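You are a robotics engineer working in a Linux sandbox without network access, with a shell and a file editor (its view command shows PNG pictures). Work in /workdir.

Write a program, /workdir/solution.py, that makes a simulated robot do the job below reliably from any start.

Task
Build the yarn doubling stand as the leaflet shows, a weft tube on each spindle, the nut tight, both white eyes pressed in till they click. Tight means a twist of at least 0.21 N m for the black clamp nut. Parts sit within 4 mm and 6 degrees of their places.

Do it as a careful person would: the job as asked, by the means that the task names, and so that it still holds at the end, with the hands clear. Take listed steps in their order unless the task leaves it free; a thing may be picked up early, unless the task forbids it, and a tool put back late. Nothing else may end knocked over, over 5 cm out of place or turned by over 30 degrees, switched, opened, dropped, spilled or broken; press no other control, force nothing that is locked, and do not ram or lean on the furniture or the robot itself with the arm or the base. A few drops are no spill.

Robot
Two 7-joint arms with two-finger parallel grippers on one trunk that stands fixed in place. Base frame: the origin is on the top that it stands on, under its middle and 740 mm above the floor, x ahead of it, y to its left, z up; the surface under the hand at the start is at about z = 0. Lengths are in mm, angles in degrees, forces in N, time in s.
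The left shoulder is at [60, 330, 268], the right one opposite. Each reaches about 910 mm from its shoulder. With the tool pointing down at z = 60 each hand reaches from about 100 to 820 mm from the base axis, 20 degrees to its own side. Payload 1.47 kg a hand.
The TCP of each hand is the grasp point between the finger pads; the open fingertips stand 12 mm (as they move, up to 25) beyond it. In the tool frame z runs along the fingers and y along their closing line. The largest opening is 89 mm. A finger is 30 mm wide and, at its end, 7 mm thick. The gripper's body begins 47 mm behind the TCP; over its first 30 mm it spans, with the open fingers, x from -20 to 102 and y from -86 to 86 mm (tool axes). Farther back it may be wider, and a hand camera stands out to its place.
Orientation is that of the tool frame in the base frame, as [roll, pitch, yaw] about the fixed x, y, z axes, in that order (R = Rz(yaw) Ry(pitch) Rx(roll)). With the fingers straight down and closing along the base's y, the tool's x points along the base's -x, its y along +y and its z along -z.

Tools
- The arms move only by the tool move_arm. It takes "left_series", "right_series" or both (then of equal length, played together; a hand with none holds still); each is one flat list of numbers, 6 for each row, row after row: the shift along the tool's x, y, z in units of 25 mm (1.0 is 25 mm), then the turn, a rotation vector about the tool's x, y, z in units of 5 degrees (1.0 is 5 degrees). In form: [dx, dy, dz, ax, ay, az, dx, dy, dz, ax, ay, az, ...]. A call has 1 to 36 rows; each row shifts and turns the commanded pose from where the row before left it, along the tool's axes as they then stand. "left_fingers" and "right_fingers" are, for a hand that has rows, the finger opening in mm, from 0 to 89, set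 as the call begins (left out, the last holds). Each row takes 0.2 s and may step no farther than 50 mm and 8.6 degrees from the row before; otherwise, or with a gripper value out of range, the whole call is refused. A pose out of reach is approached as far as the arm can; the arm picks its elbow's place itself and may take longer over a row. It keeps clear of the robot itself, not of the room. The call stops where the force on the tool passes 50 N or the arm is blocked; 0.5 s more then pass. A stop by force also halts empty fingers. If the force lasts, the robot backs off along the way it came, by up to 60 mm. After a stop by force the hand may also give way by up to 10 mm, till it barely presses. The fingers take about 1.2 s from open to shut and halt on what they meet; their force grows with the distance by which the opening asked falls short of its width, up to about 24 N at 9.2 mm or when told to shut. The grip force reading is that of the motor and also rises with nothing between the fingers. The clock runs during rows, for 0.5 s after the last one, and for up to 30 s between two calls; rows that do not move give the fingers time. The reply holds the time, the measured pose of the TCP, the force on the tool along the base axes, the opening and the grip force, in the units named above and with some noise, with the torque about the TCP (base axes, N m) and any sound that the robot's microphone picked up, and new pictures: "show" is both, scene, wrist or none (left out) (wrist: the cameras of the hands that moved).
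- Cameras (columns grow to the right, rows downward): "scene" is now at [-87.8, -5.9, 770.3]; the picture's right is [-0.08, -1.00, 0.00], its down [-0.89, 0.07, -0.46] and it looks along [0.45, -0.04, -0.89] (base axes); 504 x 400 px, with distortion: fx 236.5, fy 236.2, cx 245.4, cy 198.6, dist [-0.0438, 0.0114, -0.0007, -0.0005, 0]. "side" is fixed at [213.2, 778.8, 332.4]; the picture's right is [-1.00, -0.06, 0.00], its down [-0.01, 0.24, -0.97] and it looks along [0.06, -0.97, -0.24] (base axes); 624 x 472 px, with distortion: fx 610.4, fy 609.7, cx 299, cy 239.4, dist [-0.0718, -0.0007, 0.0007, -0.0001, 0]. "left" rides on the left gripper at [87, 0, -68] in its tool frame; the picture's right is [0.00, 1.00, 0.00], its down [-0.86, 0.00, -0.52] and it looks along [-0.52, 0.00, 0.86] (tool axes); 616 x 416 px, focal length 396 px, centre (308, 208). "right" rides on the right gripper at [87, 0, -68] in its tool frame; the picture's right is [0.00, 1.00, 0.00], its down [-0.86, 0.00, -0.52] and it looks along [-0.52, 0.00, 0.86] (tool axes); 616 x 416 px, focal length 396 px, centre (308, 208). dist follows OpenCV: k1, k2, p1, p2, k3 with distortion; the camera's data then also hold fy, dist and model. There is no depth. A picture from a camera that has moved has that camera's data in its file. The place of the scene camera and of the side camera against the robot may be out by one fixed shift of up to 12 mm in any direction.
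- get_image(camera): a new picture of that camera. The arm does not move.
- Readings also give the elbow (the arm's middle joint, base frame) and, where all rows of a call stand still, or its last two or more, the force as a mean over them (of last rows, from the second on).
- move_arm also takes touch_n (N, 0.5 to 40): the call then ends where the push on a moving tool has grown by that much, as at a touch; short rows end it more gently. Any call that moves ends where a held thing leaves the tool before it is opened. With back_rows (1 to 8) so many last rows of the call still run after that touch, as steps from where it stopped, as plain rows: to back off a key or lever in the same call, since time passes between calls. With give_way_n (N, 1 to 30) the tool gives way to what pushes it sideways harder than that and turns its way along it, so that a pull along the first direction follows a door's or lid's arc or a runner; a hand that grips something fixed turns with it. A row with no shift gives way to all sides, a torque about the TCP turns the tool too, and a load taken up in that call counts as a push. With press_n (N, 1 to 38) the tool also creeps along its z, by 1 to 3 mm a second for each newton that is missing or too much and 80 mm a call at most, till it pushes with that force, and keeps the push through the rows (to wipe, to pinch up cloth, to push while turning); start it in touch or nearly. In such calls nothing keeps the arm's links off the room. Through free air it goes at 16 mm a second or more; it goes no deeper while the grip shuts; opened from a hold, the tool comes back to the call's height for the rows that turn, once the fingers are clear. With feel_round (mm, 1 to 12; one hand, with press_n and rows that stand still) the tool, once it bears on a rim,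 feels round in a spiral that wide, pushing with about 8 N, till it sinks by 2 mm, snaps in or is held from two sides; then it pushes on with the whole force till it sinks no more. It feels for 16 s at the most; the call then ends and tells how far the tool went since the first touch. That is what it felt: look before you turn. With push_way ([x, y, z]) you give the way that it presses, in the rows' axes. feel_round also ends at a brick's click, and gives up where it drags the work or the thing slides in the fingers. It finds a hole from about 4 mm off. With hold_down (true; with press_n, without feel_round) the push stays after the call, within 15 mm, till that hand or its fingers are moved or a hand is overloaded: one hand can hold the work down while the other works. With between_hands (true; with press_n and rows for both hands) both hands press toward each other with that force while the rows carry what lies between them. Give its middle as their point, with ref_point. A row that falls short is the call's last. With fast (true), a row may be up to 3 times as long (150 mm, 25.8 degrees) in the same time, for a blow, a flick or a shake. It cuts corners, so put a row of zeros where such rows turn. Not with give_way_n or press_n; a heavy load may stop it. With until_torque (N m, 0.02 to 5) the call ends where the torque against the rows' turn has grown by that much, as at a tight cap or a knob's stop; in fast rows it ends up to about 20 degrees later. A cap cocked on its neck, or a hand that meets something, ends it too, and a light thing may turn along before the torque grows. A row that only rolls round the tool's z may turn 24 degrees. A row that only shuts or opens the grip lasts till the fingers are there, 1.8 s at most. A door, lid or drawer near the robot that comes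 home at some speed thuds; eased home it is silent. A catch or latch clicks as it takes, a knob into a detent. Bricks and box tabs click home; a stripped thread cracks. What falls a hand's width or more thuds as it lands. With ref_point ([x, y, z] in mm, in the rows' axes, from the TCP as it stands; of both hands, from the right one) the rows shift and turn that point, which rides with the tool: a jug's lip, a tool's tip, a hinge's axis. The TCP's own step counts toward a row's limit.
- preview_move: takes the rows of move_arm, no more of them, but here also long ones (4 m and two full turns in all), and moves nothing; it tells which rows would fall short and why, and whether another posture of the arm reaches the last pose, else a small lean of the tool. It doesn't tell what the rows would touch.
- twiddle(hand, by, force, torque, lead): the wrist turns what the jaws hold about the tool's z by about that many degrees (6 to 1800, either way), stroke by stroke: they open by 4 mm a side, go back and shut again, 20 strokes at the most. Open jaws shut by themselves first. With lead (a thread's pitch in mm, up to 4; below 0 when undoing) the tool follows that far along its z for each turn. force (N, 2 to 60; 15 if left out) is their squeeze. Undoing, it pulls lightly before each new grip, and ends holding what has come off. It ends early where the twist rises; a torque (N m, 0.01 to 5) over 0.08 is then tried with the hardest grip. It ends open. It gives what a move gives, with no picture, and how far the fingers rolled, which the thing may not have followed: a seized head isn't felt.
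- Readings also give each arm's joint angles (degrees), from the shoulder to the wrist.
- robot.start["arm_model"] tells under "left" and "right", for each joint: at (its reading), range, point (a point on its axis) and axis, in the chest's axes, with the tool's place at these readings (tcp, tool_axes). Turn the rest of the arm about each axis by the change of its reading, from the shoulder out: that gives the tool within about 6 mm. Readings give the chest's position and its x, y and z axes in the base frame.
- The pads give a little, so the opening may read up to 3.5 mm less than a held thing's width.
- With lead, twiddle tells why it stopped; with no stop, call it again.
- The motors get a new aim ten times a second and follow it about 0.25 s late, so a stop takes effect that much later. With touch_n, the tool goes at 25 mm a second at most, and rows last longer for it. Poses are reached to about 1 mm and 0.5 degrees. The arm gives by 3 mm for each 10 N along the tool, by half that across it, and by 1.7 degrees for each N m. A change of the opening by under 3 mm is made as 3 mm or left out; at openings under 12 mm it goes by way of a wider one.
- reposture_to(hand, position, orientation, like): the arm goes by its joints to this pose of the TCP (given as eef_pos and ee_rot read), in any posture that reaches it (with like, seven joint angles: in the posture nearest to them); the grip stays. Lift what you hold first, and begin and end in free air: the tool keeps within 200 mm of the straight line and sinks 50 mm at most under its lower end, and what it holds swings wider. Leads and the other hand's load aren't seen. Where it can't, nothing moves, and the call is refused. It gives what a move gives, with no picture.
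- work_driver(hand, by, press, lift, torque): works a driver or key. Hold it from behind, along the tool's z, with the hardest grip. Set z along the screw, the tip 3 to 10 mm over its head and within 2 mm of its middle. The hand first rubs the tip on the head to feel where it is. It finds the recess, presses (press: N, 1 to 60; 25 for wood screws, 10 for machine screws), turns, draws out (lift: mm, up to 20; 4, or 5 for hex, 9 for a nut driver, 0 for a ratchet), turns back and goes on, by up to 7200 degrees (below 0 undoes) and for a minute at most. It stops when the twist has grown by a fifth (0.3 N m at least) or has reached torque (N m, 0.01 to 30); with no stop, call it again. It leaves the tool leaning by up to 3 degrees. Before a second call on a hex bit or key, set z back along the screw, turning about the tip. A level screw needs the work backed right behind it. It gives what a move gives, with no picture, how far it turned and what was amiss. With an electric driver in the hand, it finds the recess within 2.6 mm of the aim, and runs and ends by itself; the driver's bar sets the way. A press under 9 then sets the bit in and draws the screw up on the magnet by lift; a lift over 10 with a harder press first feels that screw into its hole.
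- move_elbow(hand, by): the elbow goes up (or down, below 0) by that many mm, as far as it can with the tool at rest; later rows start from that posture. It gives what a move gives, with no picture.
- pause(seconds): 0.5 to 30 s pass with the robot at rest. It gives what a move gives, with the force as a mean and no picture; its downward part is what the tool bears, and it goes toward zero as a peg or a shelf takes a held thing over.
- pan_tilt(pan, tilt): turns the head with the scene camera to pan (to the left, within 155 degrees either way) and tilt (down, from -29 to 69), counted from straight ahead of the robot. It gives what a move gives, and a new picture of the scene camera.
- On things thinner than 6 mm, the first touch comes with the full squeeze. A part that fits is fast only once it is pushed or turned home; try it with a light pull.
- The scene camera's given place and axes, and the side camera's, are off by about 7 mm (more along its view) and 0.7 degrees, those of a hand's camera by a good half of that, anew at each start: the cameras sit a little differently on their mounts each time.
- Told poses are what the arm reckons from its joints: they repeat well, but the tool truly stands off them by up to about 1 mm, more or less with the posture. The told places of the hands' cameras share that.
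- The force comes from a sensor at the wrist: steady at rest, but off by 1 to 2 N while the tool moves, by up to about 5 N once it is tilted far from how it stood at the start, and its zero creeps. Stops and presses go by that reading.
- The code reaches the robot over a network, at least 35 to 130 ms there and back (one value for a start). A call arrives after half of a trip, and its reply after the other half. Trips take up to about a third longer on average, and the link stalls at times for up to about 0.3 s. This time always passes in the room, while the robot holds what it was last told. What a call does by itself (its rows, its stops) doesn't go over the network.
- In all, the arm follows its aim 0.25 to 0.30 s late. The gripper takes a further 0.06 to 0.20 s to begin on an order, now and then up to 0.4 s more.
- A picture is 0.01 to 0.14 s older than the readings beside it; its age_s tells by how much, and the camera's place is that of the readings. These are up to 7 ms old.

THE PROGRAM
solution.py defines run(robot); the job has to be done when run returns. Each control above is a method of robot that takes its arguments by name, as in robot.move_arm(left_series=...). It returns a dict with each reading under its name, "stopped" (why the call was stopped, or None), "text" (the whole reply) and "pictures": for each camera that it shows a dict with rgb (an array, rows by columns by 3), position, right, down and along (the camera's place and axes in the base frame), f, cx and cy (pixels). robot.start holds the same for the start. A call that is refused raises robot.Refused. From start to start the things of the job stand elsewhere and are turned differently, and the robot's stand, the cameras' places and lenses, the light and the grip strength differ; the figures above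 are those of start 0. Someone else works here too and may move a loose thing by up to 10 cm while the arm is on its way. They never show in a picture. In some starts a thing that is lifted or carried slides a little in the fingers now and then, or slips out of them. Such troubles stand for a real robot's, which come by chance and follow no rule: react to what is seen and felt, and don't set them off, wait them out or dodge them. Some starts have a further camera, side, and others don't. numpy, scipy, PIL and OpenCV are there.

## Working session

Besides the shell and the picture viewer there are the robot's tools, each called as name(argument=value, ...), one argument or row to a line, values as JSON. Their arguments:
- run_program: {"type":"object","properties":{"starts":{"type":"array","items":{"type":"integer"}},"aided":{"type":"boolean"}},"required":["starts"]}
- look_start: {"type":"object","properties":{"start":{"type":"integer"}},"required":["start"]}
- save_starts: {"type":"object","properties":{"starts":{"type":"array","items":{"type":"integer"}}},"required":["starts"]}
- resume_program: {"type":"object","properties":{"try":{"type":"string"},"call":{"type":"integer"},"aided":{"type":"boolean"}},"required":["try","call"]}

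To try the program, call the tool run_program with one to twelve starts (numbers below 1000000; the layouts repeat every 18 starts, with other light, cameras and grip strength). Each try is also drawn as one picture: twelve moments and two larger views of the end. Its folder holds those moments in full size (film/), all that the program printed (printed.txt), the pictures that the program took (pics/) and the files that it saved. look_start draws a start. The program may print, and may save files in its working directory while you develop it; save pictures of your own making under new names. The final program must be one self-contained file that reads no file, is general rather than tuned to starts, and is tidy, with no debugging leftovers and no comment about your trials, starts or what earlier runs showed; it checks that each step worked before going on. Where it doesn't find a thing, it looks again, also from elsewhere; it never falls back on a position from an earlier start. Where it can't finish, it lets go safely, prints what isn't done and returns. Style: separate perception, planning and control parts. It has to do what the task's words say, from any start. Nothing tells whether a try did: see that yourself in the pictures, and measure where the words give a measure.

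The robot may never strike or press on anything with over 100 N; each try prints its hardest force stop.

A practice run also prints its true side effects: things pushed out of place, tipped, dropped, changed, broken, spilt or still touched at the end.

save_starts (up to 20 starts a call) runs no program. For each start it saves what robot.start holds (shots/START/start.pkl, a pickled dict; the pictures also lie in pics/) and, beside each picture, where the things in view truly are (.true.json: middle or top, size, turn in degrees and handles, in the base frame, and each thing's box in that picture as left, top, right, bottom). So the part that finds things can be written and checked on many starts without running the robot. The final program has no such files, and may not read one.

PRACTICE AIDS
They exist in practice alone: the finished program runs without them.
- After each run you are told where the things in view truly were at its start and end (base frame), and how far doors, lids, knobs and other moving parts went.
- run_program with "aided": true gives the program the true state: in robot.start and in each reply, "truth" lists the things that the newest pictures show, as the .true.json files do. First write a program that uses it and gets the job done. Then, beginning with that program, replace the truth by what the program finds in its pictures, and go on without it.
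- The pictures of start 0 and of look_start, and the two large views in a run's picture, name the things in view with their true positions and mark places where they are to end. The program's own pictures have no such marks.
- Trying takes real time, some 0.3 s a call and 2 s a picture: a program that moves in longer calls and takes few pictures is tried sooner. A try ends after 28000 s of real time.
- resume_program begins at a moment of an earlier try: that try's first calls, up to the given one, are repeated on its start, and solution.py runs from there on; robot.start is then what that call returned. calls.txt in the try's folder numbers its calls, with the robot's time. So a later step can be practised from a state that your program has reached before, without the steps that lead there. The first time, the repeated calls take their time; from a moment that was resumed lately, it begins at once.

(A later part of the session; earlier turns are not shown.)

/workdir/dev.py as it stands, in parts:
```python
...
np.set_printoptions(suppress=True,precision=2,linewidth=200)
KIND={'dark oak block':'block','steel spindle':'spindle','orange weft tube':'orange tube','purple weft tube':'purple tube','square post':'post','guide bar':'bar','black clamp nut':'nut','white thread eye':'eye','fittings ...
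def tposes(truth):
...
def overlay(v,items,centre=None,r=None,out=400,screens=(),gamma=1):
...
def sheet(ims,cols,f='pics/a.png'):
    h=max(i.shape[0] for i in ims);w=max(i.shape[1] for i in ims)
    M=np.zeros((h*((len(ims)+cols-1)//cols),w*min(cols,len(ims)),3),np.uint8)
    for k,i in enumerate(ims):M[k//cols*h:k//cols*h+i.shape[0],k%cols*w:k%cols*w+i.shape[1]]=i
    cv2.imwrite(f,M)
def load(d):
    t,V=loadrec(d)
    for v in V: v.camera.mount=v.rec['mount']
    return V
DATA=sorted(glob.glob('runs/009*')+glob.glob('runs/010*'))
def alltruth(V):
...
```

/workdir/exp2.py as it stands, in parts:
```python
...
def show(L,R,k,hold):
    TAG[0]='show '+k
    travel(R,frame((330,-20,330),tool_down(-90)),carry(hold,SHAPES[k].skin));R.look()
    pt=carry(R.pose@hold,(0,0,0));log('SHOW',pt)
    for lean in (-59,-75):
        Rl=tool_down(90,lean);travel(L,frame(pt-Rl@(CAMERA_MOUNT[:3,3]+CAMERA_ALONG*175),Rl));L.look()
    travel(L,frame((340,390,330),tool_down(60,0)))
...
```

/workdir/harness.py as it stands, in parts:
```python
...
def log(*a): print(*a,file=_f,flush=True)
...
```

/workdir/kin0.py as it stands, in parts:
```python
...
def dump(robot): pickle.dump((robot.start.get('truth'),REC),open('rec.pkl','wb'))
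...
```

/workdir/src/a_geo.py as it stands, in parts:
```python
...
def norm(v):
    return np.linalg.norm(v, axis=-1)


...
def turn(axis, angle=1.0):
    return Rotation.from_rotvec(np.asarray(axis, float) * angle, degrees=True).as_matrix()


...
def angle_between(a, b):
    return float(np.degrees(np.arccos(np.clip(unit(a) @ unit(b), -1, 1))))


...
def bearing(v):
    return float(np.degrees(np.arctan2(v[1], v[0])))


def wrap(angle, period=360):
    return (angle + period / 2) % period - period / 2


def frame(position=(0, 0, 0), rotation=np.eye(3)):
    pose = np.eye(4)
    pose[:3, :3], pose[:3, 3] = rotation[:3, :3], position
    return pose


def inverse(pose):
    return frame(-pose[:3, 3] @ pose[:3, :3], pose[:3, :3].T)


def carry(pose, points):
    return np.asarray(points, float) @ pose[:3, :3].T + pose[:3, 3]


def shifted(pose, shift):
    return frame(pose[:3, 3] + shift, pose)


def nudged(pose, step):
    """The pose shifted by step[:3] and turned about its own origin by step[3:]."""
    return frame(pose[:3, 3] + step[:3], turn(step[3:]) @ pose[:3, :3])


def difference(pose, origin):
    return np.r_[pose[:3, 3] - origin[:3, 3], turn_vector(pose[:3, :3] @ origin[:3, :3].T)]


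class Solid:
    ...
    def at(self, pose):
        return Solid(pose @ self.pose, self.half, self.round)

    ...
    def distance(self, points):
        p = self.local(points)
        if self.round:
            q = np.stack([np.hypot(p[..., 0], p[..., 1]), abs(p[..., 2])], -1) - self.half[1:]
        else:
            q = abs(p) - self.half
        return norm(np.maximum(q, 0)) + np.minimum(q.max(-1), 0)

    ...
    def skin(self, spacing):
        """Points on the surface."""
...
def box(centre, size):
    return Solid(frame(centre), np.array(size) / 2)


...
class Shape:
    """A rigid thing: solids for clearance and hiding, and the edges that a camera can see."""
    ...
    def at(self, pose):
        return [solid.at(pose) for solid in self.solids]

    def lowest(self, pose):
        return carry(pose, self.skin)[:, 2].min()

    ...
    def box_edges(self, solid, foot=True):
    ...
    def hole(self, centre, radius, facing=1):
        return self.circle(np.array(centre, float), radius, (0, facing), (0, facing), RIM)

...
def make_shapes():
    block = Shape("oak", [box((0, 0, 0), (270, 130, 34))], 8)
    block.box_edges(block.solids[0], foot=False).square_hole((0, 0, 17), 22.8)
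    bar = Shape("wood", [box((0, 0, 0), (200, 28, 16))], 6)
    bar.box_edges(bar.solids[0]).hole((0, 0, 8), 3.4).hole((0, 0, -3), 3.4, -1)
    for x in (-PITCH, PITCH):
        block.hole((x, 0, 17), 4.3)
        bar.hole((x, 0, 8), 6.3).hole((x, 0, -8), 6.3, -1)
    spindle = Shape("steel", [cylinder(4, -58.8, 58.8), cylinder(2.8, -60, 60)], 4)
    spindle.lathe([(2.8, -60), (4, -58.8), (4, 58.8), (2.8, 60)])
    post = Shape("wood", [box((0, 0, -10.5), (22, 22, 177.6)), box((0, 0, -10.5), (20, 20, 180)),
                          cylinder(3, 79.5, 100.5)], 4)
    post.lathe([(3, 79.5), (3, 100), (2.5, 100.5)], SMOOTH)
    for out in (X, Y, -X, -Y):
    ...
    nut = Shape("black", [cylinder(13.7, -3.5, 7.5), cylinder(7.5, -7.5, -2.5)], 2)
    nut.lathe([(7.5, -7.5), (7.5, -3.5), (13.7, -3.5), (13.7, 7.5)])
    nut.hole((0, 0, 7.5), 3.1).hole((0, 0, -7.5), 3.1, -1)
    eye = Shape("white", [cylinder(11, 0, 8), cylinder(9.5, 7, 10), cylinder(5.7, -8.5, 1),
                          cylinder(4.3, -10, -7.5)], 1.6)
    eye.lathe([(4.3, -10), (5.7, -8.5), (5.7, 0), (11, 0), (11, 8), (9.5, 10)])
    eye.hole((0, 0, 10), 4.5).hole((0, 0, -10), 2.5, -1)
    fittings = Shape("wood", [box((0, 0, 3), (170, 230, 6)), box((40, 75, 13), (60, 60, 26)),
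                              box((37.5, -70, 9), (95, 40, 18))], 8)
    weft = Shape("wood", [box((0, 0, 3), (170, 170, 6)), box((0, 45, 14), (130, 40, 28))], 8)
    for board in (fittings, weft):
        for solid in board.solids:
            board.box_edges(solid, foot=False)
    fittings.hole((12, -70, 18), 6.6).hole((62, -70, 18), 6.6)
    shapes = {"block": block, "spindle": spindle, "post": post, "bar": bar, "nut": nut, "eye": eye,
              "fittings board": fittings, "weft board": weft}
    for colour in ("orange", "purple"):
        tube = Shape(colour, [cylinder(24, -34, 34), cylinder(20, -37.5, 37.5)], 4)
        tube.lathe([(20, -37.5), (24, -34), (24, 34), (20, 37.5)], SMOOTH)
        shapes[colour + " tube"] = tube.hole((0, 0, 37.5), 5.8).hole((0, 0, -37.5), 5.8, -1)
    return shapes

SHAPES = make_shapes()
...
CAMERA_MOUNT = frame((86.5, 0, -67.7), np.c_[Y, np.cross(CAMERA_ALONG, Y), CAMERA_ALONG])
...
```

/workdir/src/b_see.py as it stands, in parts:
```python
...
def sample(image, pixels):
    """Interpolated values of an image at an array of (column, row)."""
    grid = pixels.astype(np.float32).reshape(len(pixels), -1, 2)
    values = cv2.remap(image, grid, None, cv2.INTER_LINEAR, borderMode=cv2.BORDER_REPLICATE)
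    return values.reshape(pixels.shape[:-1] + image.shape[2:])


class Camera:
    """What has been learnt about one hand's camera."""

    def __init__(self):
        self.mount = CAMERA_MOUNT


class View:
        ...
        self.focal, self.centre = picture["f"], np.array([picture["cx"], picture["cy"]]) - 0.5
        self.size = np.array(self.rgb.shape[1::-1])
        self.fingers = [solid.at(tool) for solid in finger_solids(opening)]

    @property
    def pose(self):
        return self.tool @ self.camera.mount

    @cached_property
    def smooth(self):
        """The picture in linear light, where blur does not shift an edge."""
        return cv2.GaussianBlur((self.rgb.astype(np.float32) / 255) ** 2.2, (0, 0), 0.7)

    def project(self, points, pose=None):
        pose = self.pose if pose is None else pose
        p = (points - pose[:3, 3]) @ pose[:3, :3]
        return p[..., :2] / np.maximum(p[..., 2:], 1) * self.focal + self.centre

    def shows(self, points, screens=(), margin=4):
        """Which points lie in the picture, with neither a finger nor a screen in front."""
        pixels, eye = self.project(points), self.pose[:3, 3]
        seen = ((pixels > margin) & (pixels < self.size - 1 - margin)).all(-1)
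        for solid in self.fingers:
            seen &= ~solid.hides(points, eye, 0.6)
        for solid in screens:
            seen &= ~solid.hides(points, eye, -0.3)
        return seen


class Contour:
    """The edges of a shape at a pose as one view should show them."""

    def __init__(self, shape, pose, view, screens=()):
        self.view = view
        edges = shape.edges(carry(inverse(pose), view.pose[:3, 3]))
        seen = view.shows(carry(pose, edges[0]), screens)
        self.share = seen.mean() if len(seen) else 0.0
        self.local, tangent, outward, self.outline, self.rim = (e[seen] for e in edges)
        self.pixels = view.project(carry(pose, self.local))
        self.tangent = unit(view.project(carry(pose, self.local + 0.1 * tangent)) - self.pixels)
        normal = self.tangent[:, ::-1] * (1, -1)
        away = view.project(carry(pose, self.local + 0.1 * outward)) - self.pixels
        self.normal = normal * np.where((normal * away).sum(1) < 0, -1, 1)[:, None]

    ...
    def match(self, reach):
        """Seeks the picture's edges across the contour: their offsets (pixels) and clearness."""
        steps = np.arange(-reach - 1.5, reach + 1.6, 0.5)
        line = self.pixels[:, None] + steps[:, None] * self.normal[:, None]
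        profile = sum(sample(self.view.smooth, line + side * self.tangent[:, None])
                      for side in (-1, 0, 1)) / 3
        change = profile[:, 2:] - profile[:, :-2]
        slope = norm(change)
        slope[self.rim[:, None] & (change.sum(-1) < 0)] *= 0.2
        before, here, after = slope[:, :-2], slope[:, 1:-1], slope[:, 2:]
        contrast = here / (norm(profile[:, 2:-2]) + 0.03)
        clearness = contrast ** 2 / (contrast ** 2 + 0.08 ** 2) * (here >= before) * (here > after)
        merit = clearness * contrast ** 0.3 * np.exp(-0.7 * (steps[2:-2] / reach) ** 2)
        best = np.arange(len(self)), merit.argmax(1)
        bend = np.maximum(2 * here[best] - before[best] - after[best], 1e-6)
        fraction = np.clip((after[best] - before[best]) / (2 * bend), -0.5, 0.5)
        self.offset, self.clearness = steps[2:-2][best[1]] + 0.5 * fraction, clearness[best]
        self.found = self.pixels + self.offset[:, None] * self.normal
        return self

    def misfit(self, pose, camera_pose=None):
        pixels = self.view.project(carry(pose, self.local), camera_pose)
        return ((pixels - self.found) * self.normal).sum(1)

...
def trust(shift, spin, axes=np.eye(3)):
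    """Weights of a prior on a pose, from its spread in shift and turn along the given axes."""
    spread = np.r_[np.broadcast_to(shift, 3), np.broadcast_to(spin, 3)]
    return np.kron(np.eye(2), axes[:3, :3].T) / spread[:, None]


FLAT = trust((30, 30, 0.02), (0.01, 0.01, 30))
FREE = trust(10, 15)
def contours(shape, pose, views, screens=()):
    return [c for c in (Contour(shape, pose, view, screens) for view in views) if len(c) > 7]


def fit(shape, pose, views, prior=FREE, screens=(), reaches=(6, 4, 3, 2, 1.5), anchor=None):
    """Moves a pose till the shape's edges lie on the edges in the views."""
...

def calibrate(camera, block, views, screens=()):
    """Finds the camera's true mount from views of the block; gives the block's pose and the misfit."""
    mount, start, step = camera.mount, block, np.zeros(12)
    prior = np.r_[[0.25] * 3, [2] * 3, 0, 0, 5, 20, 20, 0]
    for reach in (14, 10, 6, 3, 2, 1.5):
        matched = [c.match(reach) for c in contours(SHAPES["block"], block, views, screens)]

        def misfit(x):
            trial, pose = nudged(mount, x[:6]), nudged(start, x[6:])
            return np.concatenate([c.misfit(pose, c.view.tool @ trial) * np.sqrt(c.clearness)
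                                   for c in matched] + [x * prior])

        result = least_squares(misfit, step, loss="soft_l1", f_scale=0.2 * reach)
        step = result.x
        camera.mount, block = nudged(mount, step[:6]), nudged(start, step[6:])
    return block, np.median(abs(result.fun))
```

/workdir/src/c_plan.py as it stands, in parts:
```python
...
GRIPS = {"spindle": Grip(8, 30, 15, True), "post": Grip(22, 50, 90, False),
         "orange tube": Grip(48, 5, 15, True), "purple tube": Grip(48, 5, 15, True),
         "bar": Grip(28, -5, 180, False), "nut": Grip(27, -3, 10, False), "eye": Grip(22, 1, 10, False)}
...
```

```bash
cd /workdir && python - <<'E'
s=open('src/b_see.py').read()
s=s.replace('''class Camera:
    """What has been learnt about one hand's camera."""

    def __init__(self):
        self.mount = CAMERA_MOUNT
''','''# Mean and spread of log(red / green), log(blue / green) and log brightness, against the table's.
COLOURS = {"table": ((0, 0, 0), (0.05, 0.05, 0.35)),
           "wood": ((0.36, -0.14, 0.15), (0.055, 0.07, 0.45)),
           "oak": ((0.6, -0.22, 0), (0.06, 0.08, 0.45)),
           "orange": ((0.82, -0.8, -0.3), (0.12, 0.18, 0.5)),
           "purple": ((0.66, 0.78, -0.3), (0.14, 0.16, 0.5)),
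           "white": ((0.2, 0.1, 0.7), (0.05, 0.065, 0.3)),
           "black": ((0.21, 0.13, -0.7), (0.05, 0.065, 0.45))}


class Camera:
    """What has been learnt about one hand's camera: its mount, and how it shows the table."""

    def __init__(self):
        self.mount, self.table = CAMERA_MOUNT, np.array([-0.17, -0.19, 4.6])
''')
s=s.replace('''    def project(self, points, pose=None):''','''    @cached_property
    def clear(self):
        """One where no finger is in the way, else zero."""
        mask = np.ones(self.rgb.shape[:2], np.float32)
        for solid in self.fingers:
            hull = cv2.convexHull(self.project(solid.skin(50)).round().astype(np.int32))
            cv2.fillConvexPoly(mask, hull, 0)
        return cv2.erode(mask, np.ones((9, 9)))

    @cached_property
    def colours(self):
        """For each material, how likely each pixel shows it."""
        light = np.log(cv2.GaussianBlur(self.rgb.astype(np.float32), (0, 0), 1) + 10)
        tint = np.dstack([light[..., 0] - light[..., 1], light[..., 2] - light[..., 1], light.mean(-1)])
        green = (tint[..., 0] < -0.07) & (tint[..., 1] < 0)
        if green.mean() > 0.05:
            self.camera.table = np.median(tint[green][::7], 0)
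        tint -= self.camera.table
        odds = np.array([-0.5 * (((tint - np.float32(mean)) / np.float32(spread)) ** 2).sum(-1)
                         for mean, spread in COLOURS.values()])
        odds = np.exp(np.maximum(odds - odds.max(0), -30))
        maps = dict(zip(COLOURS, odds / odds.sum(0)))
        return {**maps, "steel": 1 - 0.5 * maps["table"]}

    def ground(self, pixels, level):
        """The points at a height that the pixels show."""
        flat = (np.asarray(pixels, float) - self.centre) / self.focal
        rays = flat @ self.pose[:3, :2].T + self.pose[:3, 2]
        return self.pose[:3, 3] + rays * (level - self.pose[2, 3]) / np.minimum(rays[..., 2:], -0.1)

    def project(self, points, pose=None):''')
s+='''

def colour_share(shape, pose, views, screens=()):
    """How much of the shape shows its own colour."""
    points = carry(pose, shape.skin[::len(shape.skin) // 150 + 1] * 0.85)
    shown = [sample(view.colours[shape.colour], view.project(points))[view.shows(points, screens)]
             for view in views]
    return np.concatenate(shown).sum() / (sum(map(len, shown)) + 5)


def rating(shape, pose, views, screens=(), slack=1.0):
    """How well the views bear a pose out, from 0 to 1."""
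    matched = [c.match(2 * slack) for c in contours(shape, pose, views, screens)]
    if not matched:
        return 0.0
    support = np.concatenate([c.clearness / (1 + (c.offset / slack) ** 4) for c in matched])
    weight = np.concatenate([np.where(c.outline | c.rim, 1, 0.4) for c in matched])
    return (np.average(support, weights=weight) * min(1, 2 * sum(c.share for c in matched))
            * min(1, colour_share(shape, pose, views, screens) / 0.8))


WORK_AREA = np.array([(60, -640), (680, 640)])


def in_work_area(point):
    return (point[:2] > WORK_AREA[0]).all() and (point[:2] < WORK_AREA[1]).all()


def blob_guesses(shape, views):
    """Groups of poses for a compact round part, one group for each spot of its colour and size."""
    axes = [turn(Z, yaw) @ turn(Y, tilt) for tilt, step in ((0, 360), (35, 90), (90, 45), (180, 360))
            for yaw in range(0, 360, step)]
    spots = []
    for view in views:
        mask = (view.colours[shape.colour] * view.clear > 0.5).astype(np.uint8)
        mask = cv2.morphologyEx(mask, cv2.MORPH_OPEN, np.ones((3, 3)))
        _, _, stats, middles = cv2.connectedComponentsWithStats(mask)
        for (*_, width, height, area), middle in zip(stats[1:], middles[1:]):
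            point = view.ground(middle, shape.half[2])
            scale = ((point - view.pose[:3, 3]) @ view.pose[:3, 2]) / view.focal
            if (in_work_area(point) and 0.3 < area * scale ** 2 / (np.pi * shape.half[0] ** 2) < 4
                    and max(width, height) * scale < 4 * shape.reach):
                heights = [view.ground(middle, shape.half.min() + up) for up in range(0, 50, 3)]
                shares = np.array([colour_share(shape, frame(p), views) for p in heights])
                best = np.convolve(np.pad(shares, 1, "edge"), (1, 1, 1), "valid").argmax()
                spots.append((shares[best], frame(heights[best])))
    return [[frame(pose[:3, 3], axis) for axis in axes]
            for share, pose in distinct(spots, shape.half[0])[:5] if share > 0.35]


def resting_ways(kind):
    """The turns with which a long or flat thing can lie, its length along x."""
    if kind in ("post", "spindle"):
        return [turn(Y, 90), turn(Y, -90)]
    if kind == "bar":
        return [turn(X, roll) for roll in (0, 90, 180, 270)]
    return [turn(Z, yaw) for yaw in {"block": (0,), "weft board": (0, 90, 180, 270)}.get(kind, (0, 180))]


def outline_guesses(shape, ways, views, step=2.0):
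    """Groups of poses for a long or flat thing, from its outline in a map of each view."""
    half, spots = abs(ways[0]) @ shape.half, []
    ticks = np.arange(-int(norm(half[:2]) / step) - 2, int(norm(half[:2]) / step) + 3) * step
    patch = np.stack(np.meshgrid(ticks, ticks), -1)
    for view in views:
        corners = view.ground(view.size * ((0, 0), (0, 1), (1, 0), (1, 1)), 2 * half[2])[:, :2]
        low, high = np.maximum(corners.min(0), WORK_AREA[0]), np.minimum(corners.max(0), WORK_AREA[1])
        if (high - low < 50).any():
            continue
        top = shape.solids[0].skin(50) @ ways[0][2] - shape.lowest(frame(rotation=ways[0]))
        grid = np.stack(np.meshgrid(*map(np.arange, low, high, (step, step)), [top.max()]), -1)[:, :, 0]
        pixels = view.project(grid)
        valid = sample(view.clear, pixels) * ((pixels > 3) & (pixels < view.size - 4)).all(-1)
        light = cv2.GaussianBlur(np.log(sample(view.smooth, pixels) + 0.02), (0, 0), 0.7)
        dx, dy = (cv2.Sobel(light, -1, *order, scale=1 / 8) for order in ((1, 0), (0, 1)))
        grain = ((dx + 1j * dy) ** 2).sum(-1) / ((dx ** 2 + dy ** 2).sum(-1) + 0.006) * valid
        colour = sample(view.colours[shape.colour], pixels) * valid + 0.7 * (1 - valid)
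        for yaw in np.arange(0, 180, 3.0):
            beyond = abs(patch @ turn(Z, yaw)[:2, :2]) - half[:2]
            rim = np.maximum(1 - abs(beyond.max(-1)) / step, 0) * np.sign(beyond[..., 0] - beyond[..., 1])
            inside = beyond.max(-1) < 0
            along = np.float32((grain * np.exp(-2j * np.radians(yaw))).real)
            score = (cv2.filter2D(along, -1, np.float32(rim / abs(rim).sum()), borderType=0)
                     * cv2.filter2D(colour, -1, np.float32(inside / inside.sum())) ** 2)
            peak = np.unravel_index(score.argmax(), score.shape)
            spots.append((score[peak], frame(grid[peak] * (1, 1, 0), turn(Z, yaw))))
    groups = [[pose @ frame(rotation=way) for way in ways]
              for score, pose in distinct(spots, 10)[:4] if score > 0.1]
    return [[shifted(pose, -shape.lowest(pose) * Z) for pose in group] for group in groups]


def distinct(rated, apart):
    """Rated poses, the best first, without those that lie near a better one."""
    kept = []
    for merit, pose in sorted(rated, key=lambda item: -item[0]):
        if all(norm(pose[:3, 3] - other[:3, 3]) > apart for _, other in kept):
            kept.append((merit, pose))
    return kept


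def best_fit(kind, guesses, views, solids):
    """The guess that fits the views best and rests on something, refined, with its merit."""
    shape, prior, rated = SHAPES[kind], FREE if kind in GRIPS else FLAT, []
    near = [s for s in solids if s.distance(guesses[0][:3, 3]) < shape.reach + 120]
    views = [v for v in views if v.shows(carry(guesses[0], shape.skin[::9])).any()]
    for guess in guesses:
        pose = fit(shape, guess, views, prior, near, (8, 6, 4, 3, 2, 1.5))
        gap = min(solid.distance(carry(pose, shape.skin)).min() for solid in near)
        rated.append((rating(shape, pose, views, near) - 0.04 * np.clip(abs(gap) - 1, 0, 8), pose))
    return max(rated, key=lambda item: item[0])


def search(kind, views, solids):
    """Every place where the views show a loose thing of a kind, with its merit, the best first."""
    shape = SHAPES[kind]
    if shape.reach < 50:
        groups = blob_guesses(shape, views)
    else:
        groups = outline_guesses(shape, resting_ways(kind), views)
    return distinct([best_fit(kind, group, views, solids) for group in groups], 15)


def find_leaflet(views):
    """The room that the leaflet takes up, from its foot at the far edge of views from above."""
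    foot = []
    for view in views:
        rows = (cv2.erode(view.colours["table"], np.ones((3, 3))) > 0.5).argmax(0)
        foot += [view.ground((column, row), 0) for column, row in enumerate(rows) if row > 3]
    foot = np.array(foot).reshape(-1, 3)
    best = []
    for yaw in np.arange(-30, 31) if len(foot) else ():
        local = foot @ turn(Z, yaw)
        line = local[abs(local[:, 0] - np.median(local[:, 0])) < 4]
        if len(line) > max(len(best), 100):
            best, facing = line, turn(Z, yaw)
    if not len(best):
        return []
    low, high = np.percentile(best, (0.3, 99.7), 0)
    slab = box((100, 0, 155), (210, high[1] - low[1] + 20, 330))
    return [slab.at(frame(facing @ (low + high) / 2, facing @ turn(Y, 25)))]
'''
open('src/b_see.py','w').write(s)
s=open('src/a_geo.py').read()
s=s.replace('''    bar = Shape("wood", [box((0, 0, 0), (200, 28, 16))], 6)
    bar.box_edges(bar.solids[0]).hole((0, 0, 8), 3.4).hole((0, 0, -3), 3.4, -1)
''','''    bar = Shape("wood", [box((0, 0, 2.5), (200, 28, 11)), box((55.6, 0, 0), (88.8, 28, 16)),
                         box((-55.6, 0, 0), (88.8, 28, 16))], 6)
    bar.box_edges(box((0, 0, 0), (200, 28, 16))).hole((0, 0, 8), 3.4).hole((0, 0, -3), 3.4, -1)
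    bar.creases = bar.creases[(abs(bar.creases[:, 0]) > 11.2) | (bar.creases[:, 2] > -7)]
    for side in (-1, 1):
        bar.line((11.2 * side, -14, -8), (11.2 * side, 14, -8), -Z, -side * X)
        bar.line((-11.2, 14 * side, -3), (11.2, 14 * side, -3), -Z, side * Y)
''')
open('src/a_geo.py','w').write(s)
E
cat > t1.py <<'E'
exec(open('dev.py').read())
TABLE=box((300,0,-50),(2000,2000,100))
for d in DATA[int(sys.argv[1])::2]:
    V=load(d);tr=alltruth(V[:1]+V);S=[v for v in V if v.tag=='survey'];sol=[TABLE];t0=time.time();o=[]
    L=find_leaflet(S);o.append('leaf %s'%(carry(L[0].pose,(-100,0,-155))[:2].round(),)+' %.0f'%L[0].half[1])
    for k in ('block','orange tube','purple tube','fittings board','weft board','bar','nut','eye'):
        r=search(k,S,sol);n=2 if k=='eye' else 1
        x=k[:4]
        for m,P in r[:n]:
            sol+=SHAPES[k].at(P)
            e,T,tl=min(((norm(P[:3,3]-T[:3,3]),T,tl) for kk,T,tl in tr if kk==k),key=lambda x:x[0])
            x+=' %.2f/%.0f'%(m,e)
            a=wrap(bearing(P[:3,0])-bearing(T[:3,0])) if 'board' in k else angle_between(P[:3,2],Z)-tl
            if abs(a)>5 and abs(abs(a)-180*('tube' in k))>25*('tube' in k):x+='!%.0f'%a
        if len(r)>n:x+=' (%.2f)'%r[n][0]
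        o.append(x)
    print(d[-2:],'|'.join(o).replace('0.','.'),'%.0fs'%(time.time()-t0),flush=True)
E
python t1.py 0 > o0.txt & python t1.py 1 >o1.txt; wait; cat o0.txt o1.txt
```

```text
18 leaf [454. -91.] 223|bloc .95/0 (.27)|oran .73/1|purp .76/0|fitt .81/1 (.18)|weft .75/1 (.45)|bar .92/1 (.10)|nut .91/0 (.36)|eye .79/1 .72/1!9 (.56) 23s
20 leaf [512.   .] 224|bloc .94/0 (.14)|oran .16/14!80|purp .68/0|fitt .81/0 (.33)|weft .76/0 (.29)|bar .92/1 (-.17)|nut .83/1 (.31)|eye .70/1!7 .68/0 (.36) 27s
22 leaf [508. -48.] 224|bloc .93/0 (.37)|oran .82/1 (.11)|purp .58/1 (.08)|fitt .80/0 (.31)|weft .86/0 (.46)|bar .81/1 (.01)|nut .92/2 (.34)|eye .76/1 .74/2 (.29) 26s
26 leaf [513.  17.] 225|bloc .93/1 (.15)|oran .53/1|purp .68/1 (.14)|fitt .74/0 (.29)|weft .82/0 (.26)|bar .81/0 (.22)|nut .80/1 (.21)|eye .68/2 .65/2!6 (.33) 26s
32 leaf [462.  52.] 225|bloc .95/1 (.12)|oran .59/1|purp .64/0 (.13)|fitt .82/1 (.35)|weft .76/0 (.29)|bar .89/0 (-.04)|nut .72/1 (.24)|eye .77/1 .72/1 (.46) 27s
34 leaf [46. -61.] 226|bloc .80/1 (.07)|oran .51/2|purp .63/1!155 (.22)|fitt .72/1 (.26)|weft .55/1 (.20)|bar .81/1 (.30)|nut .77/1!7 (.16)|eye .67/1 .50/130!45 (.36) 25s
19 leaf [452.  65.] 226|bloc .62/2|oran .60/6 (.15)|purp .67/1|fitt .60/0 (.29)|weft .79/1 (.22)|bar .73/2 (.09)|nut .80/2|eye .70/1 .59/3!8 (.42) 23s
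21 leaf [452. -43.] 225|bloc .93/1 (.18)|oran .50/1|purp .52/1 (.08)|fitt .70/0 (.29)|weft .73/1 (.14)|bar .82/1 (.08)|nut .92/0 (.16)|eye .82/1 .76/0 (.50) 25s
23 leaf [508. -19.] 225|bloc .92/1|oran .49/1|purp .60/1|fitt .69/1 (.22)|weft .74/0 (.20)|bar .81/1 (.35)|nut .58/1 (.29)|eye .74/1 .73/1 (.30) 28s
29 leaf [ 454. -111.] 224|bloc .58/1 (.24)|oran .65/1|purp .60/1 (.22)|fitt .75/0 (.31)|weft .74/1 (.33)|bar .84/1 (.29)|nut .87/0 (.40)|eye .61/1 .48/3 (.47) 26s
33 leaf [512.  17.] 224|bloc .91/0 (.17)|oran .69/1 (.22)|purp .55/1|fitt .73/0 (.36)|weft .74/1 (.23)|bar .81/1 (.05)|nut .79/0 (.19)|eye .66/1 .53/3!16 (.50) 26s
35 leaf [513.  -1.] 224|bloc .53/0|oran .77/1 (.10)|purp .57/1 (.23)|fitt .43/2 (.24)|weft .72/0 (.20)|bar .59/2 (.14)|nut .50/1 (.26)|eye .52/2!24 .49/3!-6 (.46) 29s
```

```bash
cd /workdir && cat > t2.py <<'E'
exec(open('dev.py').read())
TABLE=box((300,0,-50),(2000,2000,100));ims=[]
for st,k,i in ((20,'orange tube',1),(35,'block',5),(19,'block',5),(35,'fittings board',4),(34,'eye',3),(18,'eye',0),(33,'eye',0),(21,'eye',0)):
    V=load([d for d in DATA if d.endswith(str(st))][0]);tr=alltruth(V);S=[v for v in V if v.tag=='survey']
    P=[T for kk,T,_ in tr if kk==k][-1];sh=SHAPES[k]
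    if i==0:
        P=search(k,S,[TABLE]+[s for kk,T,_ in tr if kk!='eye' for s in SHAPES[kk].at(T)])[2][1];i=[j for j,v in enumerate(S) if v.shows(P[None,:3,3])[0]][0]
    m=[c.match(2) for c in contours(sh,P,S)]
    print(st,k,P[:3,3],colour_share(sh,P,S),[(round(float(c.clearness.mean()),2),round(float(np.median(abs(c.offset))),2)) for c in m])
    ims.append(overlay(S[i],[(sh,P)],P[:3,3],max(sh.reach,40),350))
sheet(ims,4)
E
python t2.py
```

```text
20 orange tube [419. 364.  41.] 0.9300657 [(0.4, 1.47), (0.69, 0.78)]
35 block [301. -30.  17.] 0.90911967 [(0.98, 0.22), (0.97, 0.23), (0.11, 1.64), (0.38, 2.4), (0.84, 1.94)]
19 block [239.  17.  17.] 0.84929234 [(0.98, 0.38), (0.97, 1.69), (0.96, 1.2), (0.96, 0.5), (0.96, 0.4)]
35 fittings board [ 360. -280.    0.] 0.9407309 [(0.98, 0.33), (0.63, 1.61), (0.82, 1.18), (0.95, 0.74)]
34 eye [ 240. -392.   18.] 0.8295223 [(0.9, 0.82), (0.4, 2.21)]
18 eye [222.02 465.63  12.59] 0.7087014 [(0.75, 0.32)]
33 eye [ 118.03 -339.71    8.2 ] 0.8141365 [(0.69, 0.48), (0.73, 0.56), (0.66, 0.54)]
21 eye [ 99.79 359.32  10.32] 0.96635246 [(0.81, 1.09), (0.66, 0.32), (0.8, 0.32)]
```

View /workdir/pics/a.png

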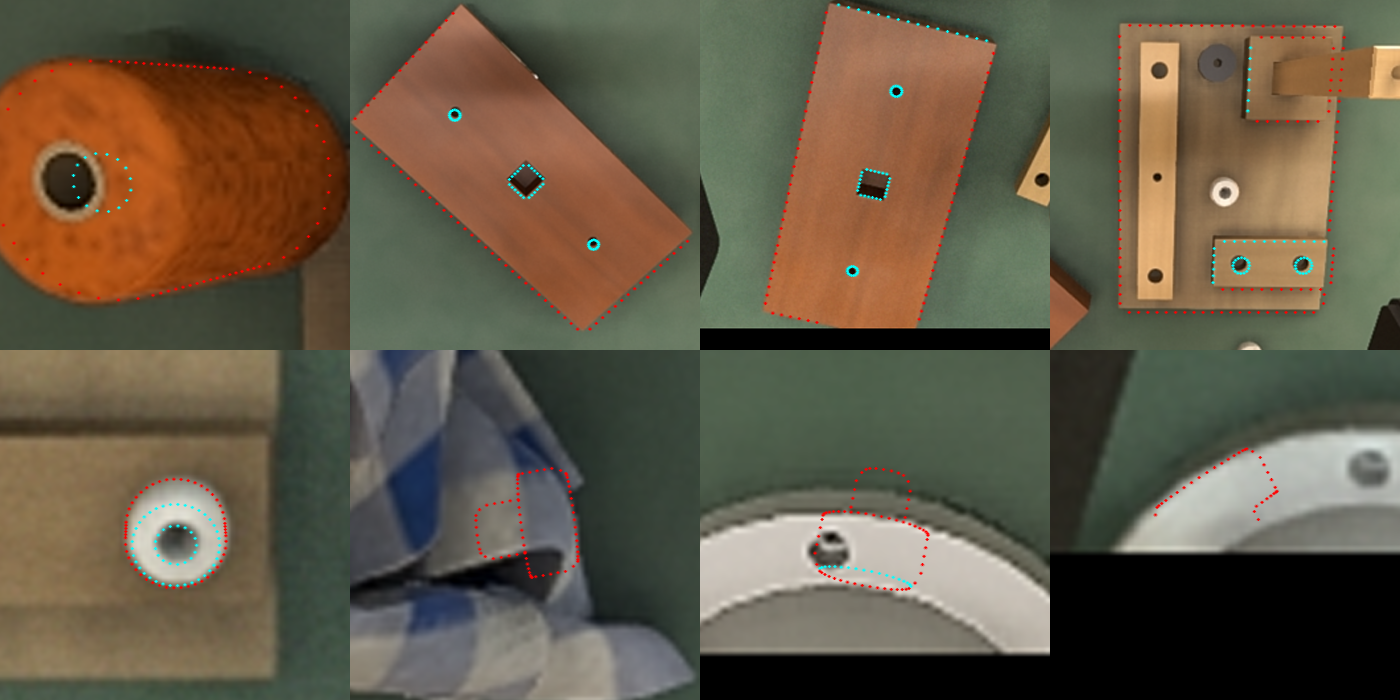

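```bash
cd /workdir && sed -i 's/box((37.5, -70, 9), (95, 40, 18))/box((35, -70, 9), (90, 40, 18))/; s/fittings.hole((12, -70, 18), 6.6).hole((62, -70, 18), 6.6)/fittings.hole((10, -70, 18), 6.6).hole((60, -70, 18), 6.6)/' src/a_geo.py; cat > t2.py <<'E'
exec(open('dev.py').read())
for d in DATA:
    V=load(d);tr=alltruth(V);o=[]
    for side in('left','right'):
        S=[v for v in V if v.tag in('survey','calib') and v.side==side];c=S[0].rec['pic']
        o.append((round(c['f'],1),c['cx'],c['cy'],c['rgb'].shape[:2],set(c)-{'rgb','f','cx','cy','position','right','down','along','age_s'}))
        if d[-2:] in('35','19'):
            k='fittings board' if side=='right' else 'weft board'
            for v in S:
                r=''
                for kk in ('block',k):
                    P=[T for q,T,_ in tr if q==kk][0]
                    r+=str(difference(fit(SHAPES[kk],P,[v],FLAT),P)[[0,1,5]])
                c=v.rec['pic'];T=frame(c['position'],Rotation.from_matrix(np.c_[c['right'],c['down'],c['along']]).as_matrix())
                print('  ',side,v.tag,r,difference(inverse(v.tool)@T,CAMERA_MOUNT),c.get('age_s'))
    print(d[-2:],o[1] if o[0]==o[1] else o)
E
python t2.py; grep -B1 -m6 'view.*survey' runs/010_start35/log.txt | grep '#' | cut -d'|' -f2
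```

```text
18 (396.4, 308.0, 208.0, (416, 616), set())
   left survey [-0.12 -0.47 -0.15][ 0.42 -1.13 -0.57] [ 0.91  0.78  0.44 -0.09 -0.08  0.02] 0.051
   left survey [-0.04 -1.76 -0.28][ 0.02 -1.49 -0.45] [ 0.91  0.9   0.75 -0.05 -0.12  0.04] 0.052
   left survey [-0.76 -1.34 -0.21][-0.37 -0.66 -0.69] [ 0.64  0.8   0.44 -0.01 -0.06  0.03] 0.031
   left calib [-0.39 -1.94 -0.1 ][0. 0. 0.] [-0.13  1.38 -0.1   0.03 -0.03  0.06] 0.035
   left calib [-0.54 -1.37 -0.14][0. 0. 0.] [ 0.91 -0.48  0.34 -0.11  0.03  0.03] 0.042
   left calib [-0.43 -1.17 -0.24][0. 0. 0.] [-0.74 -1.22 -0.25  0.05  0.1  -0.01] 0.049
   left calib [-0.5  -1.17 -0.13][0. 0. 0.] [ 1.1  -0.31  0.15 -0.12  0.03  0.02] 0.044
   right survey [0. 0. 0.][-0.1  -0.88  0.26] [ 0.79  0.82  0.08 -0.05 -0.03  0.02] 0.034
   right survey [ 0.66  0.49 -0.18][-0.66 -0.86  0.25] [ 0.07  0.82  0.03 -0.04 -0.04  0.04] 0.052
   right survey [-0.45  0.37 -0.29][-1.28 -0.5  -0.34] [ 0.44  0.72  0.16 -0.04 -0.04  0.03] 0.044
   right calib [-0.25  0.12 -0.28][-2.18  0.17 -0.17] [-0.35 -0.42 -0.1   0.04  0.03  0.03] 0.047
   right calib [ 0.11  0.22 -0.4 ][-0.04 -0.57 -0.45] [-0.19  0.38 -0.33  0.06 -0.12  0.02] 0.034
   right calib [-0.12  0.26 -0.31][0. 0. 0.] [ 0.65  0.35 -0.05 -0.12 -0.01  0.05] 0.021
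   right calib [-0.12  0.11 -0.4 ][-0.17 -0.53 -0.11] [-0.46  0.61  0.15 -0.02 -0.13  0.02] 0.029
19 (396.4, 308.0, 208.0, (416, 616), set())
20 (396.4, 308.0, 208.0, (416, 616), set())
21 (396.4, 308.0, 208.0, (416, 616), set())
22 (396.4, 308.0, 208.0, (416, 616), set())
23 (396.4, 308.0, 208.0, (416, 616), set())
26 (396.4, 308.0, 208.0, (416, 616), set())
29 (396.4, 308.0, 208.0, (416, 616), set())
32 (396.4, 308.0, 208.0, (416, 616), set())
33 (396.4, 308.0, 208.0, (416, 616), set())
34 (396.4, 308.0, 208.0, (416, 616), set())
   left survey [0. 0. 0.][-0.02 -0.2   0.31] [-0.66  0.38 -0.13  0.05 -0.01  0.09] 0.028
   left survey [ 0.02 -0.16  0.28][ 0.04 -0.37  0.26] [-0.44  0.28 -0.16  0.07 -0.04  0.07] 0.018
   left survey [ 0.14 -0.05  0.24][-0.35  0.47  0.18] [-0.53  0.28 -0.19  0.1  -0.03  0.09] 0.032
   left calib [ 0.1  -0.12  0.22][0. 0. 0.] [-0.84 -0.22  0.05  0.05  0.09  0.05] 0.049
   left calib [0.29 0.14 0.29][0. 0. 0.] [-0.14  0.77  0.01 -0.02 -0.12  0.08] 0.04
   left calib [0.08 0.17 0.27][-1.19  0.19  0.13] [ 0.75 -0.36  0.15 -0.13 -0.06  0.09] 0.031
   left calib [0.26 0.13 0.26][0. 0. 0.] [-0.02  0.91  0.3   0.07 -0.11  0.08] 0.02
   right survey [ 4.83 -0.81  1.05][ 3.7  -1.16 -0.1 ] [-0.21  0.14 -0.29  0.04 -0.02  0.09] 0.034
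   right survey [ 4.35 -0.64 -0.34][ 2.17  0.24 -0.06] [-0.48  0.28 -0.6   0.08  0.    0.05] 0.024
   right survey [ 2.9   0.   -0.32][-0.01  0.42  0.11] [-0.42  0.1  -0.05  0.1   0.02  0.07] 0.038
   right calib [-0.32 -0.73 -0.44][ 3.97  2.79 -0.3 ] [ 0.33 -0.32  0.1  -0.14  0.02  0.05] 0.045
   right calib [ 2.22 -0.09 -0.42][0. 0. 0.] [-0.24 -0.33 -0.24  0.06  0.1   0.05] 0.046
   right calib [ 2.52 -1.48 -0.36][0. 0. 0.] [-0.08  0.27  0.    0.08 -0.07 -0.  ] 0.034
   right calib [ 0.4   1.51 -0.28][0. 0. 0.] [-0.4  -0.02  0.1   0.1   0.04  0.08] 0.023
35 (396.4, 308.0, 208.0, (416, 616), set())
T [0.09, -0.04, 0.03] [-179.9, -20.1, -0.1] [-14 -49   0 146   5  64 -15]
T [0.0, -0.02, 0.0] [-179.9, -20.1, -0.1] [ -6 -49  23 143  14  65   8]
T [0.02, -0.04, 0.01] [-179.9, -20.1, -0.1] [-13 -34  52 123  16  63  32]
T [0.0, -0.01, 0.0] [-179.7, -19.9, 0.0] [-13 -49  -1 146   5  64 -15]
T [0.02, -0.02, 0.02] [-179.9, -19.8, -0.1] [ -6 -49  23 143  15  65   8]
T [-0.02, -0.02, 0.0] [180.0, -19.7, -0.1] [-12 -33  52 123  15  63  33]
```

```bash
cd /workdir && python - <<'E'
s=open('src/b_see.py').read()
s=s.replace('''        self.view = view
        edges''','''        self.view, self.colour = view, shape.colour
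        edges''')
s=s.replace('''        best = np.arange(len(self)), merit.argmax(1)
''','''        own = sample(self.view.colours[self.colour], line)
        parting = np.clip(own[:, :-4] - own[:, 4:], 0, 1)
        if reach > 2.5 and self.colour != "steel":
            merit[self.outline] *= 0.3 + parting[self.outline]
        best = np.arange(len(self)), merit.argmax(1)
''')
a=s.index('def calibrate');b=s.index('def colour_share')
s=s[:a]+s[b:]
s=s.replace('''    support = np.concatenate([c.clearness / (1 + (c.offset / slack) ** 4) for c in matched])
''','''    support = np.concatenate([c.support(slack) for c in matched])
''')
s=s.replace('''    def misfit(self, pose, camera_pose=None):''','''    def support(self, slack):
        """For each point, whether a clear edge lies on it, with something else beyond an outline."""
        support = self.clearness / (1 + (self.offset / slack) ** 4)
        if self.colour in ("wood", "steel"):
            return support
        beyond = self.pixels + 5 * self.normal
        alike = ("white", "black") if self.colour == "white" else (self.colour,)
        same = sum(sample(self.view.colours[colour], beyond) for colour in alike)
        return support * (1 - 0.7 * self.outline * same * sample(self.view.clear, beyond))

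    def misfit(self, pose, camera_pose=None):''')
s=s.replace('''WORK_AREA =''','''def fit_widely(shape, pose, views, prior, screens=(), spread=8):
    """The best of fits that begin all round a pose, with its rating."""
    fits = [fit(shape, shifted(pose, (x, y, 0)), views, prior, screens, (10, 7, 5, 3, 2, 1.5))
            for x, y in itertools.product((-spread, 0, spread), repeat=2)]
    return max(((rating(shape, p, views, screens), p) for p in fits), key=lambda item: item[0])


def calibrate(camera, block, views, screens=()):
    """Finds the camera's true mount from views of the block; gives the worst view's rating."""
    shape, mount, step = SHAPES["block"], CAMERA_MOUNT, np.zeros(12)
    prior = np.r_[[0.25] * 3, [2] * 3, 0, 0, 5, 20, 20, 0]
    seen = [fit_widely(shape, block, [view], trust(5, 0.5), screens)[1] for view in views]
    for reach in (2, 3, 2, 1.5):
        matched = [c.match(reach) for pose, view in zip(seen, views)
                   for c in contours(shape, pose, [view], screens)]

        def misfit(x):
            trial, pose = nudged(mount, x[:6]), nudged(block, x[6:])
            return np.concatenate([c.misfit(pose, c.view.tool @ trial) * np.sqrt(c.clearness)
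                                   for c in matched] + [x * prior])

        step = least_squares(misfit, step, loss="soft_l1", f_scale=0.2 * reach).x
        camera.mount, seen = nudged(mount, step[:6]), [nudged(block, step[6:])] * len(views)
    return min(rating(shape, seen[0], [view], screens, 1.5) for view in views)


WORK_AREA =''')
s=s.replace("pose = fit(shape, guess, views, prior, near, (8, 6, 4, 3, 2, 1.5))","pose = fit(shape, guess, views, prior, near, (12, 9, 6, 4, 3, 2, 1.5))")
open('src/b_see.py','w').write(s)
E
cat > t2.py <<'E'
exec(open('dev.py').read())
M={}
for d in DATA:
    V=load(d);o=[]
    for side in('left','right'):
        S=[v for v in V if v.tag in('survey','calib') and v.side==side][2:];c=S[0].camera;m0=c.mount;c.mount=CAMERA_MOUNT
        t0=time.time();m,B=search('block',S[:1],[box((300,0,-50),(2000,2000,100))])[0]
        r=calibrate(c,B,S);o.append('%.2f %.2f %s %.0fs'%(m,r,difference(c.mount,m0).round(1),time.time()-t0));M[d,side]=c.mount if r>.6 else m0
    print(d[-2:],*o)
pickle.dump(M,open('mounts.pkl','wb'))
E
python t2.py; sed -i "s/    for v in V: v.camera.mount=v.rec\['mount'\]/    M=pickle.load(open('mounts.pkl','rb'))\n    for v in V: v.camera.mount=M.get((d,v.side),v.rec['mount'])/" dev.py
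sed -i 's/sol=\[TABLE\]/sol=[TABLE,cylinder(62,0,330,(60,330)),cylinder(62,0,330,(60,-330))]/; s/;o.append(.leaf.*$/;sol+=L/' t1.py
python t1.py 0 > o0.txt & python t1.py 1 >o1.txt; wait; cat o0.txt o1.txt
```

```text
18 0.88 0.94 [-0. -0. -0. -0.  0. -0.] 2s 0.75 0.95 [-0. -0. -0. -0.  0.  0.] 2s
19 0.75 0.91 [-0.  0.  0.  0. -0. -0.] 2s 0.72 0.90 [ 0.  0. -0.  0. -0. -0.] 3s
20 0.96 0.93 [-0. -0. -0.  0.  0. -0.] 3s 0.30 0.92 [-0.  0. -0.  0.  0. -0.] 2s
21 0.87 0.90 [ 0.  0.  0. -0. -0.  0.] 2s 0.61 0.93 [ 0. -0.  0. -0. -0.  0.] 3s
22 0.41 0.93 [ 0. -0.  0.  0. -0. -0.] 3s 0.95 0.91 [ 0.  0.  0.  0. -0.  0.] 2s
23 0.72 0.90 [-0. -0.  0. -0.  0.  0.] 2s 0.82 0.92 [ 0. -0. -0.  0.  0. -0.] 2s
26 0.88 0.88 [-0. -0. -0. -0.  0.  0.] 2s 0.91 0.84 [-0.  0. -0.  0.  0. -0.] 2s
29 0.79 0.01 [-0.  0. -0.  0.  0.  0.] 2s 0.87 0.90 [ 0.  0.  0.  0. -0. -0.] 2s
32 0.80 0.91 [-0. -0.  0. -0.  0.  0.] 2s 0.97 0.94 [-0. -0. -0. -0. -0.  0.] 2s
33 0.52 0.74 [-0.  0. -0.  0.  0. -0.] 2s 0.36 0.79 [ 0.  0.  0.  0. -0.  0.] 2s
34 0.48 0.84 [ 0.  0.  0. -0. -0.  0.] 2s 0.95 0.83 [ 0.  0.  0.  0. -0. -0.] 2s
35 0.96 0.86 [ 0.  0.  0.  0. -0. -0.] 2s 0.93 0.71 [ 0. -0. -0. -0. -0. -0.] 2s
18 bloc .95/0 (.07)|oran .72/1|purp .75/0|fitt .70/1 (.17)|weft .75/1 (.45)|bar .92/1 (.04)|nut .91/0 (.32)|eye .79/1 .72/1!6 (.34) 27s
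20 bloc .94/0 (.14)|oran .87/1|purp .68/0|fitt .78/1 (.33)|weft .82/0 (.36)|bar .91/1 (-.17)|nut .83/1 (.16)|eye .69/1!7 .68/1!6 (.26) 28s
22 bloc .93/0 (.37)|oran .82/1 (.11)|purp .58/1 (.05)|fitt .71/1 (.30)|weft .86/0 (.47)|bar .81/1 (-.03)|nut .92/2 (.29)|eye .75/1 .74/2 (.29) 26s
26 bloc .93/1 (.15)|oran .52/1|purp .68/1 (.10)|fitt .71/1 (.28)|weft .82/0 (.26)|bar .81/0 (.33)|nut .79/1 (.17)|eye .68/2 .63/1 (.21) 28s
32 bloc .95/1 (.12)|oran .59/1|purp .64/1|fitt .78/1 (.35)|weft .76/0 (.30)|bar .90/0 (.17)|nut .72/1 (.30)|eye .77/1 .71/0 (.26) 27s
34 bloc .80/1 (.07)|oran .50/1|purp .64/2|fitt .64/1 (.26)|weft .54/1 (.25)|bar .85/1 (.35)|nut .76/1!11 (.03)|eye .66/1 .23/26!13 (.23) 27s
19 bloc .62/1|oran .74/2|purp .64/1|fitt .59/1 (.28)|weft .79/1 (.22)|bar .74/2 (.05)|nut .80/2|eye .70/1 .59/3!8 (.36) 27s
21 bloc .93/1 (.18)|oran .49/1|purp .52/1 (.13)|fitt .64/1 (.28)|weft .73/1 (.14)|bar .82/1 (.14)|nut .92/0 (.05)|eye .81/1 .76/0 (.06) 27s
23 bloc .92/1|oran .49/1|purp .59/1|fitt .68/1 (.22)|weft .73/0 (.20)|bar .81/1 (.35)|nut .58/1 (.29)|eye .74/1 .70/1 (.20) 24s
29 bloc .57/1 (.24)|oran .64/1|purp .61/1|fitt .69/0 (.32)|weft .74/1 (.33)|bar .84/1 (.30)|nut .86/1 (.34)|eye .61/1 .49/3 (.28) 31s
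33 bloc .91/0 (.17)|oran .68/1|purp .54/1|fitt .71/2 (.37)|weft .74/1 (.23)|bar .81/1 (.11)|nut .79/1 (.18)|eye .66/1 .47/5!-52 (.27) 28s
35 bloc .54/0|oran .77/1 (.11)|purp .57/1 (.11)|fitt .48/2 (.25)|weft .72/0 (.21)|bar .60/2 (.21)|nut .50/1 (.23)|eye .52/2!19 .48/4!-7 (.23) 29s
```

```bash
cd /workdir && cat > t2.py <<'E'
exec(open('dev.py').read())
sh=SHAPES['block'];ims=[]
for d in DATA:
    if d[-2:] not in('18','19','33','35'):continue
    V=load(d);tr=alltruth(V);B=[T for k,T,_ in tr if k=='block'][0]
    for side in('left','right'):
        S=[v for v in V if v.tag in('survey','calib') and v.side==side][2:]
        print(d[-2:],side)
        if side=='left' and d[-2:]!='33':continue
        for v in S:
            P=fit(sh,B,[v],FREE,(),(10,6,4,3,2,1.5,1.5));c=Contour(sh,P,v).match(2)
            print('   ',difference(P,B),'%.2f'%np.median(abs(c.offset)))
E
python t2.py;  grep -B1 'view.*right calib' runs/010_start35/log.txt | grep '#' | cut -c1-200
```

```text
18 left
18 right
    [ 0.08 -0.38 -0.84  0.5   0.2   0.34] 0.07
    [ 0.26 -0.44 -0.58  0.17 -0.02  0.37] 0.09
    [ 0.16 -0.47 -0.51  0.13  0.1   0.29] 0.08
    [ 0.12 -0.52 -0.58  0.13  0.01  0.36] 0.09
    [ 0.11 -0.39 -0.48  0.05  0.07  0.35] 0.09
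19 left
19 right
    [-0.89  0.29 -0.73 -0.73  0.53 -0.29] 0.07
    [-0.02  0.08 -0.41 -0.02 -0.06 -0.27] 0.11
    [ 0.08  0.21 -0.03 -0.02 -0.03 -0.38] 0.16
    [-0.01  0.23  0.15 -0.35  0.24 -0.21] 0.14
    [-0.02  0.3   0.48 -0.03 -0.03 -0.33] 0.22
33 left
    [-0.29  0.31 -0.6  -0.52  0.23 -0.4 ] 0.10
    [-0.19  0.4   0.03 -0.    0.09 -0.44] 0.12
    [-0.25  0.35 -0.3  -0.4   0.09 -0.44] 0.15
    [-0.2   0.36 -0.19 -0.1   0.04 -0.43] 0.10
    [-0.15  0.29 -0.11 -0.02  0.04 -0.45] 0.14
33 right
    [-1.13  0.25 -0.94 -0.59  0.26 -0.31] 0.10
    [-0.78  0.1  -0.3  -0.28 -0.09 -0.28] 0.12
    [-0.83  0.08 -0.26  0.07 -0.08 -0.36] 0.10
    [-0.77 -0.06  0.2  -0.5   0.05 -0.28] 0.16
    [-0.84  0.45  0.35  0.07 -0.03 -0.21] 0.15
35 left
35 right
    [ 1.32 -0.07 -3.98 -0.08  0.15 -0.21] 0.06
    [ 1.11 -0.68 -3.05  0.62  0.16 -0.21] 0.09
    [ 1.78 -0.71 -3.22  0.01 -0.02 -0.44] 0.12
    [ 1.63 -0.22 -3.39 -0.04  0.29 -0.25] 0.08
    [ 0.39 -1.56 -3.3  -0.   -0.13 -0.25] 0.16
   #40 76.9 r  series=2 [301.0, -30.1, 166.8] F [0.1, -0.1, 0.1] w 88.8   |T [0.01, 0.02, 0.01] [-180.0, 0.0, 166.2] [  24  -13   26  140    7   52 -121]
   #42 82.1 r  series=2 [301.1, -30.1, 166.6] F [-0.2, -0.1, 0.1] w 88.8   |T [0.01, -0.02, 0.01] [-179.9, -22.1, 51.2] [ 14 -30  41 158  40  29 -29]
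   #44 87.3 r  series=2 [300.9, -30.3, 166.9] F [0.1, -0.1, 0.1] w 88.8   |T [0.01, 0.01, 0.0] [-179.9, -0.2, -63.8] [-24 -37  70 138  39  63  84]
   #46 91.9 r  series=2 [301.2, -30.1, 87.8] F [0.1, -0.1, 0.0] w 88.8   |T [0.01, 0.01, 0.0] [-180.0, 0.2, 51.1] [-17  -5  68 145   8  37  -6]
```

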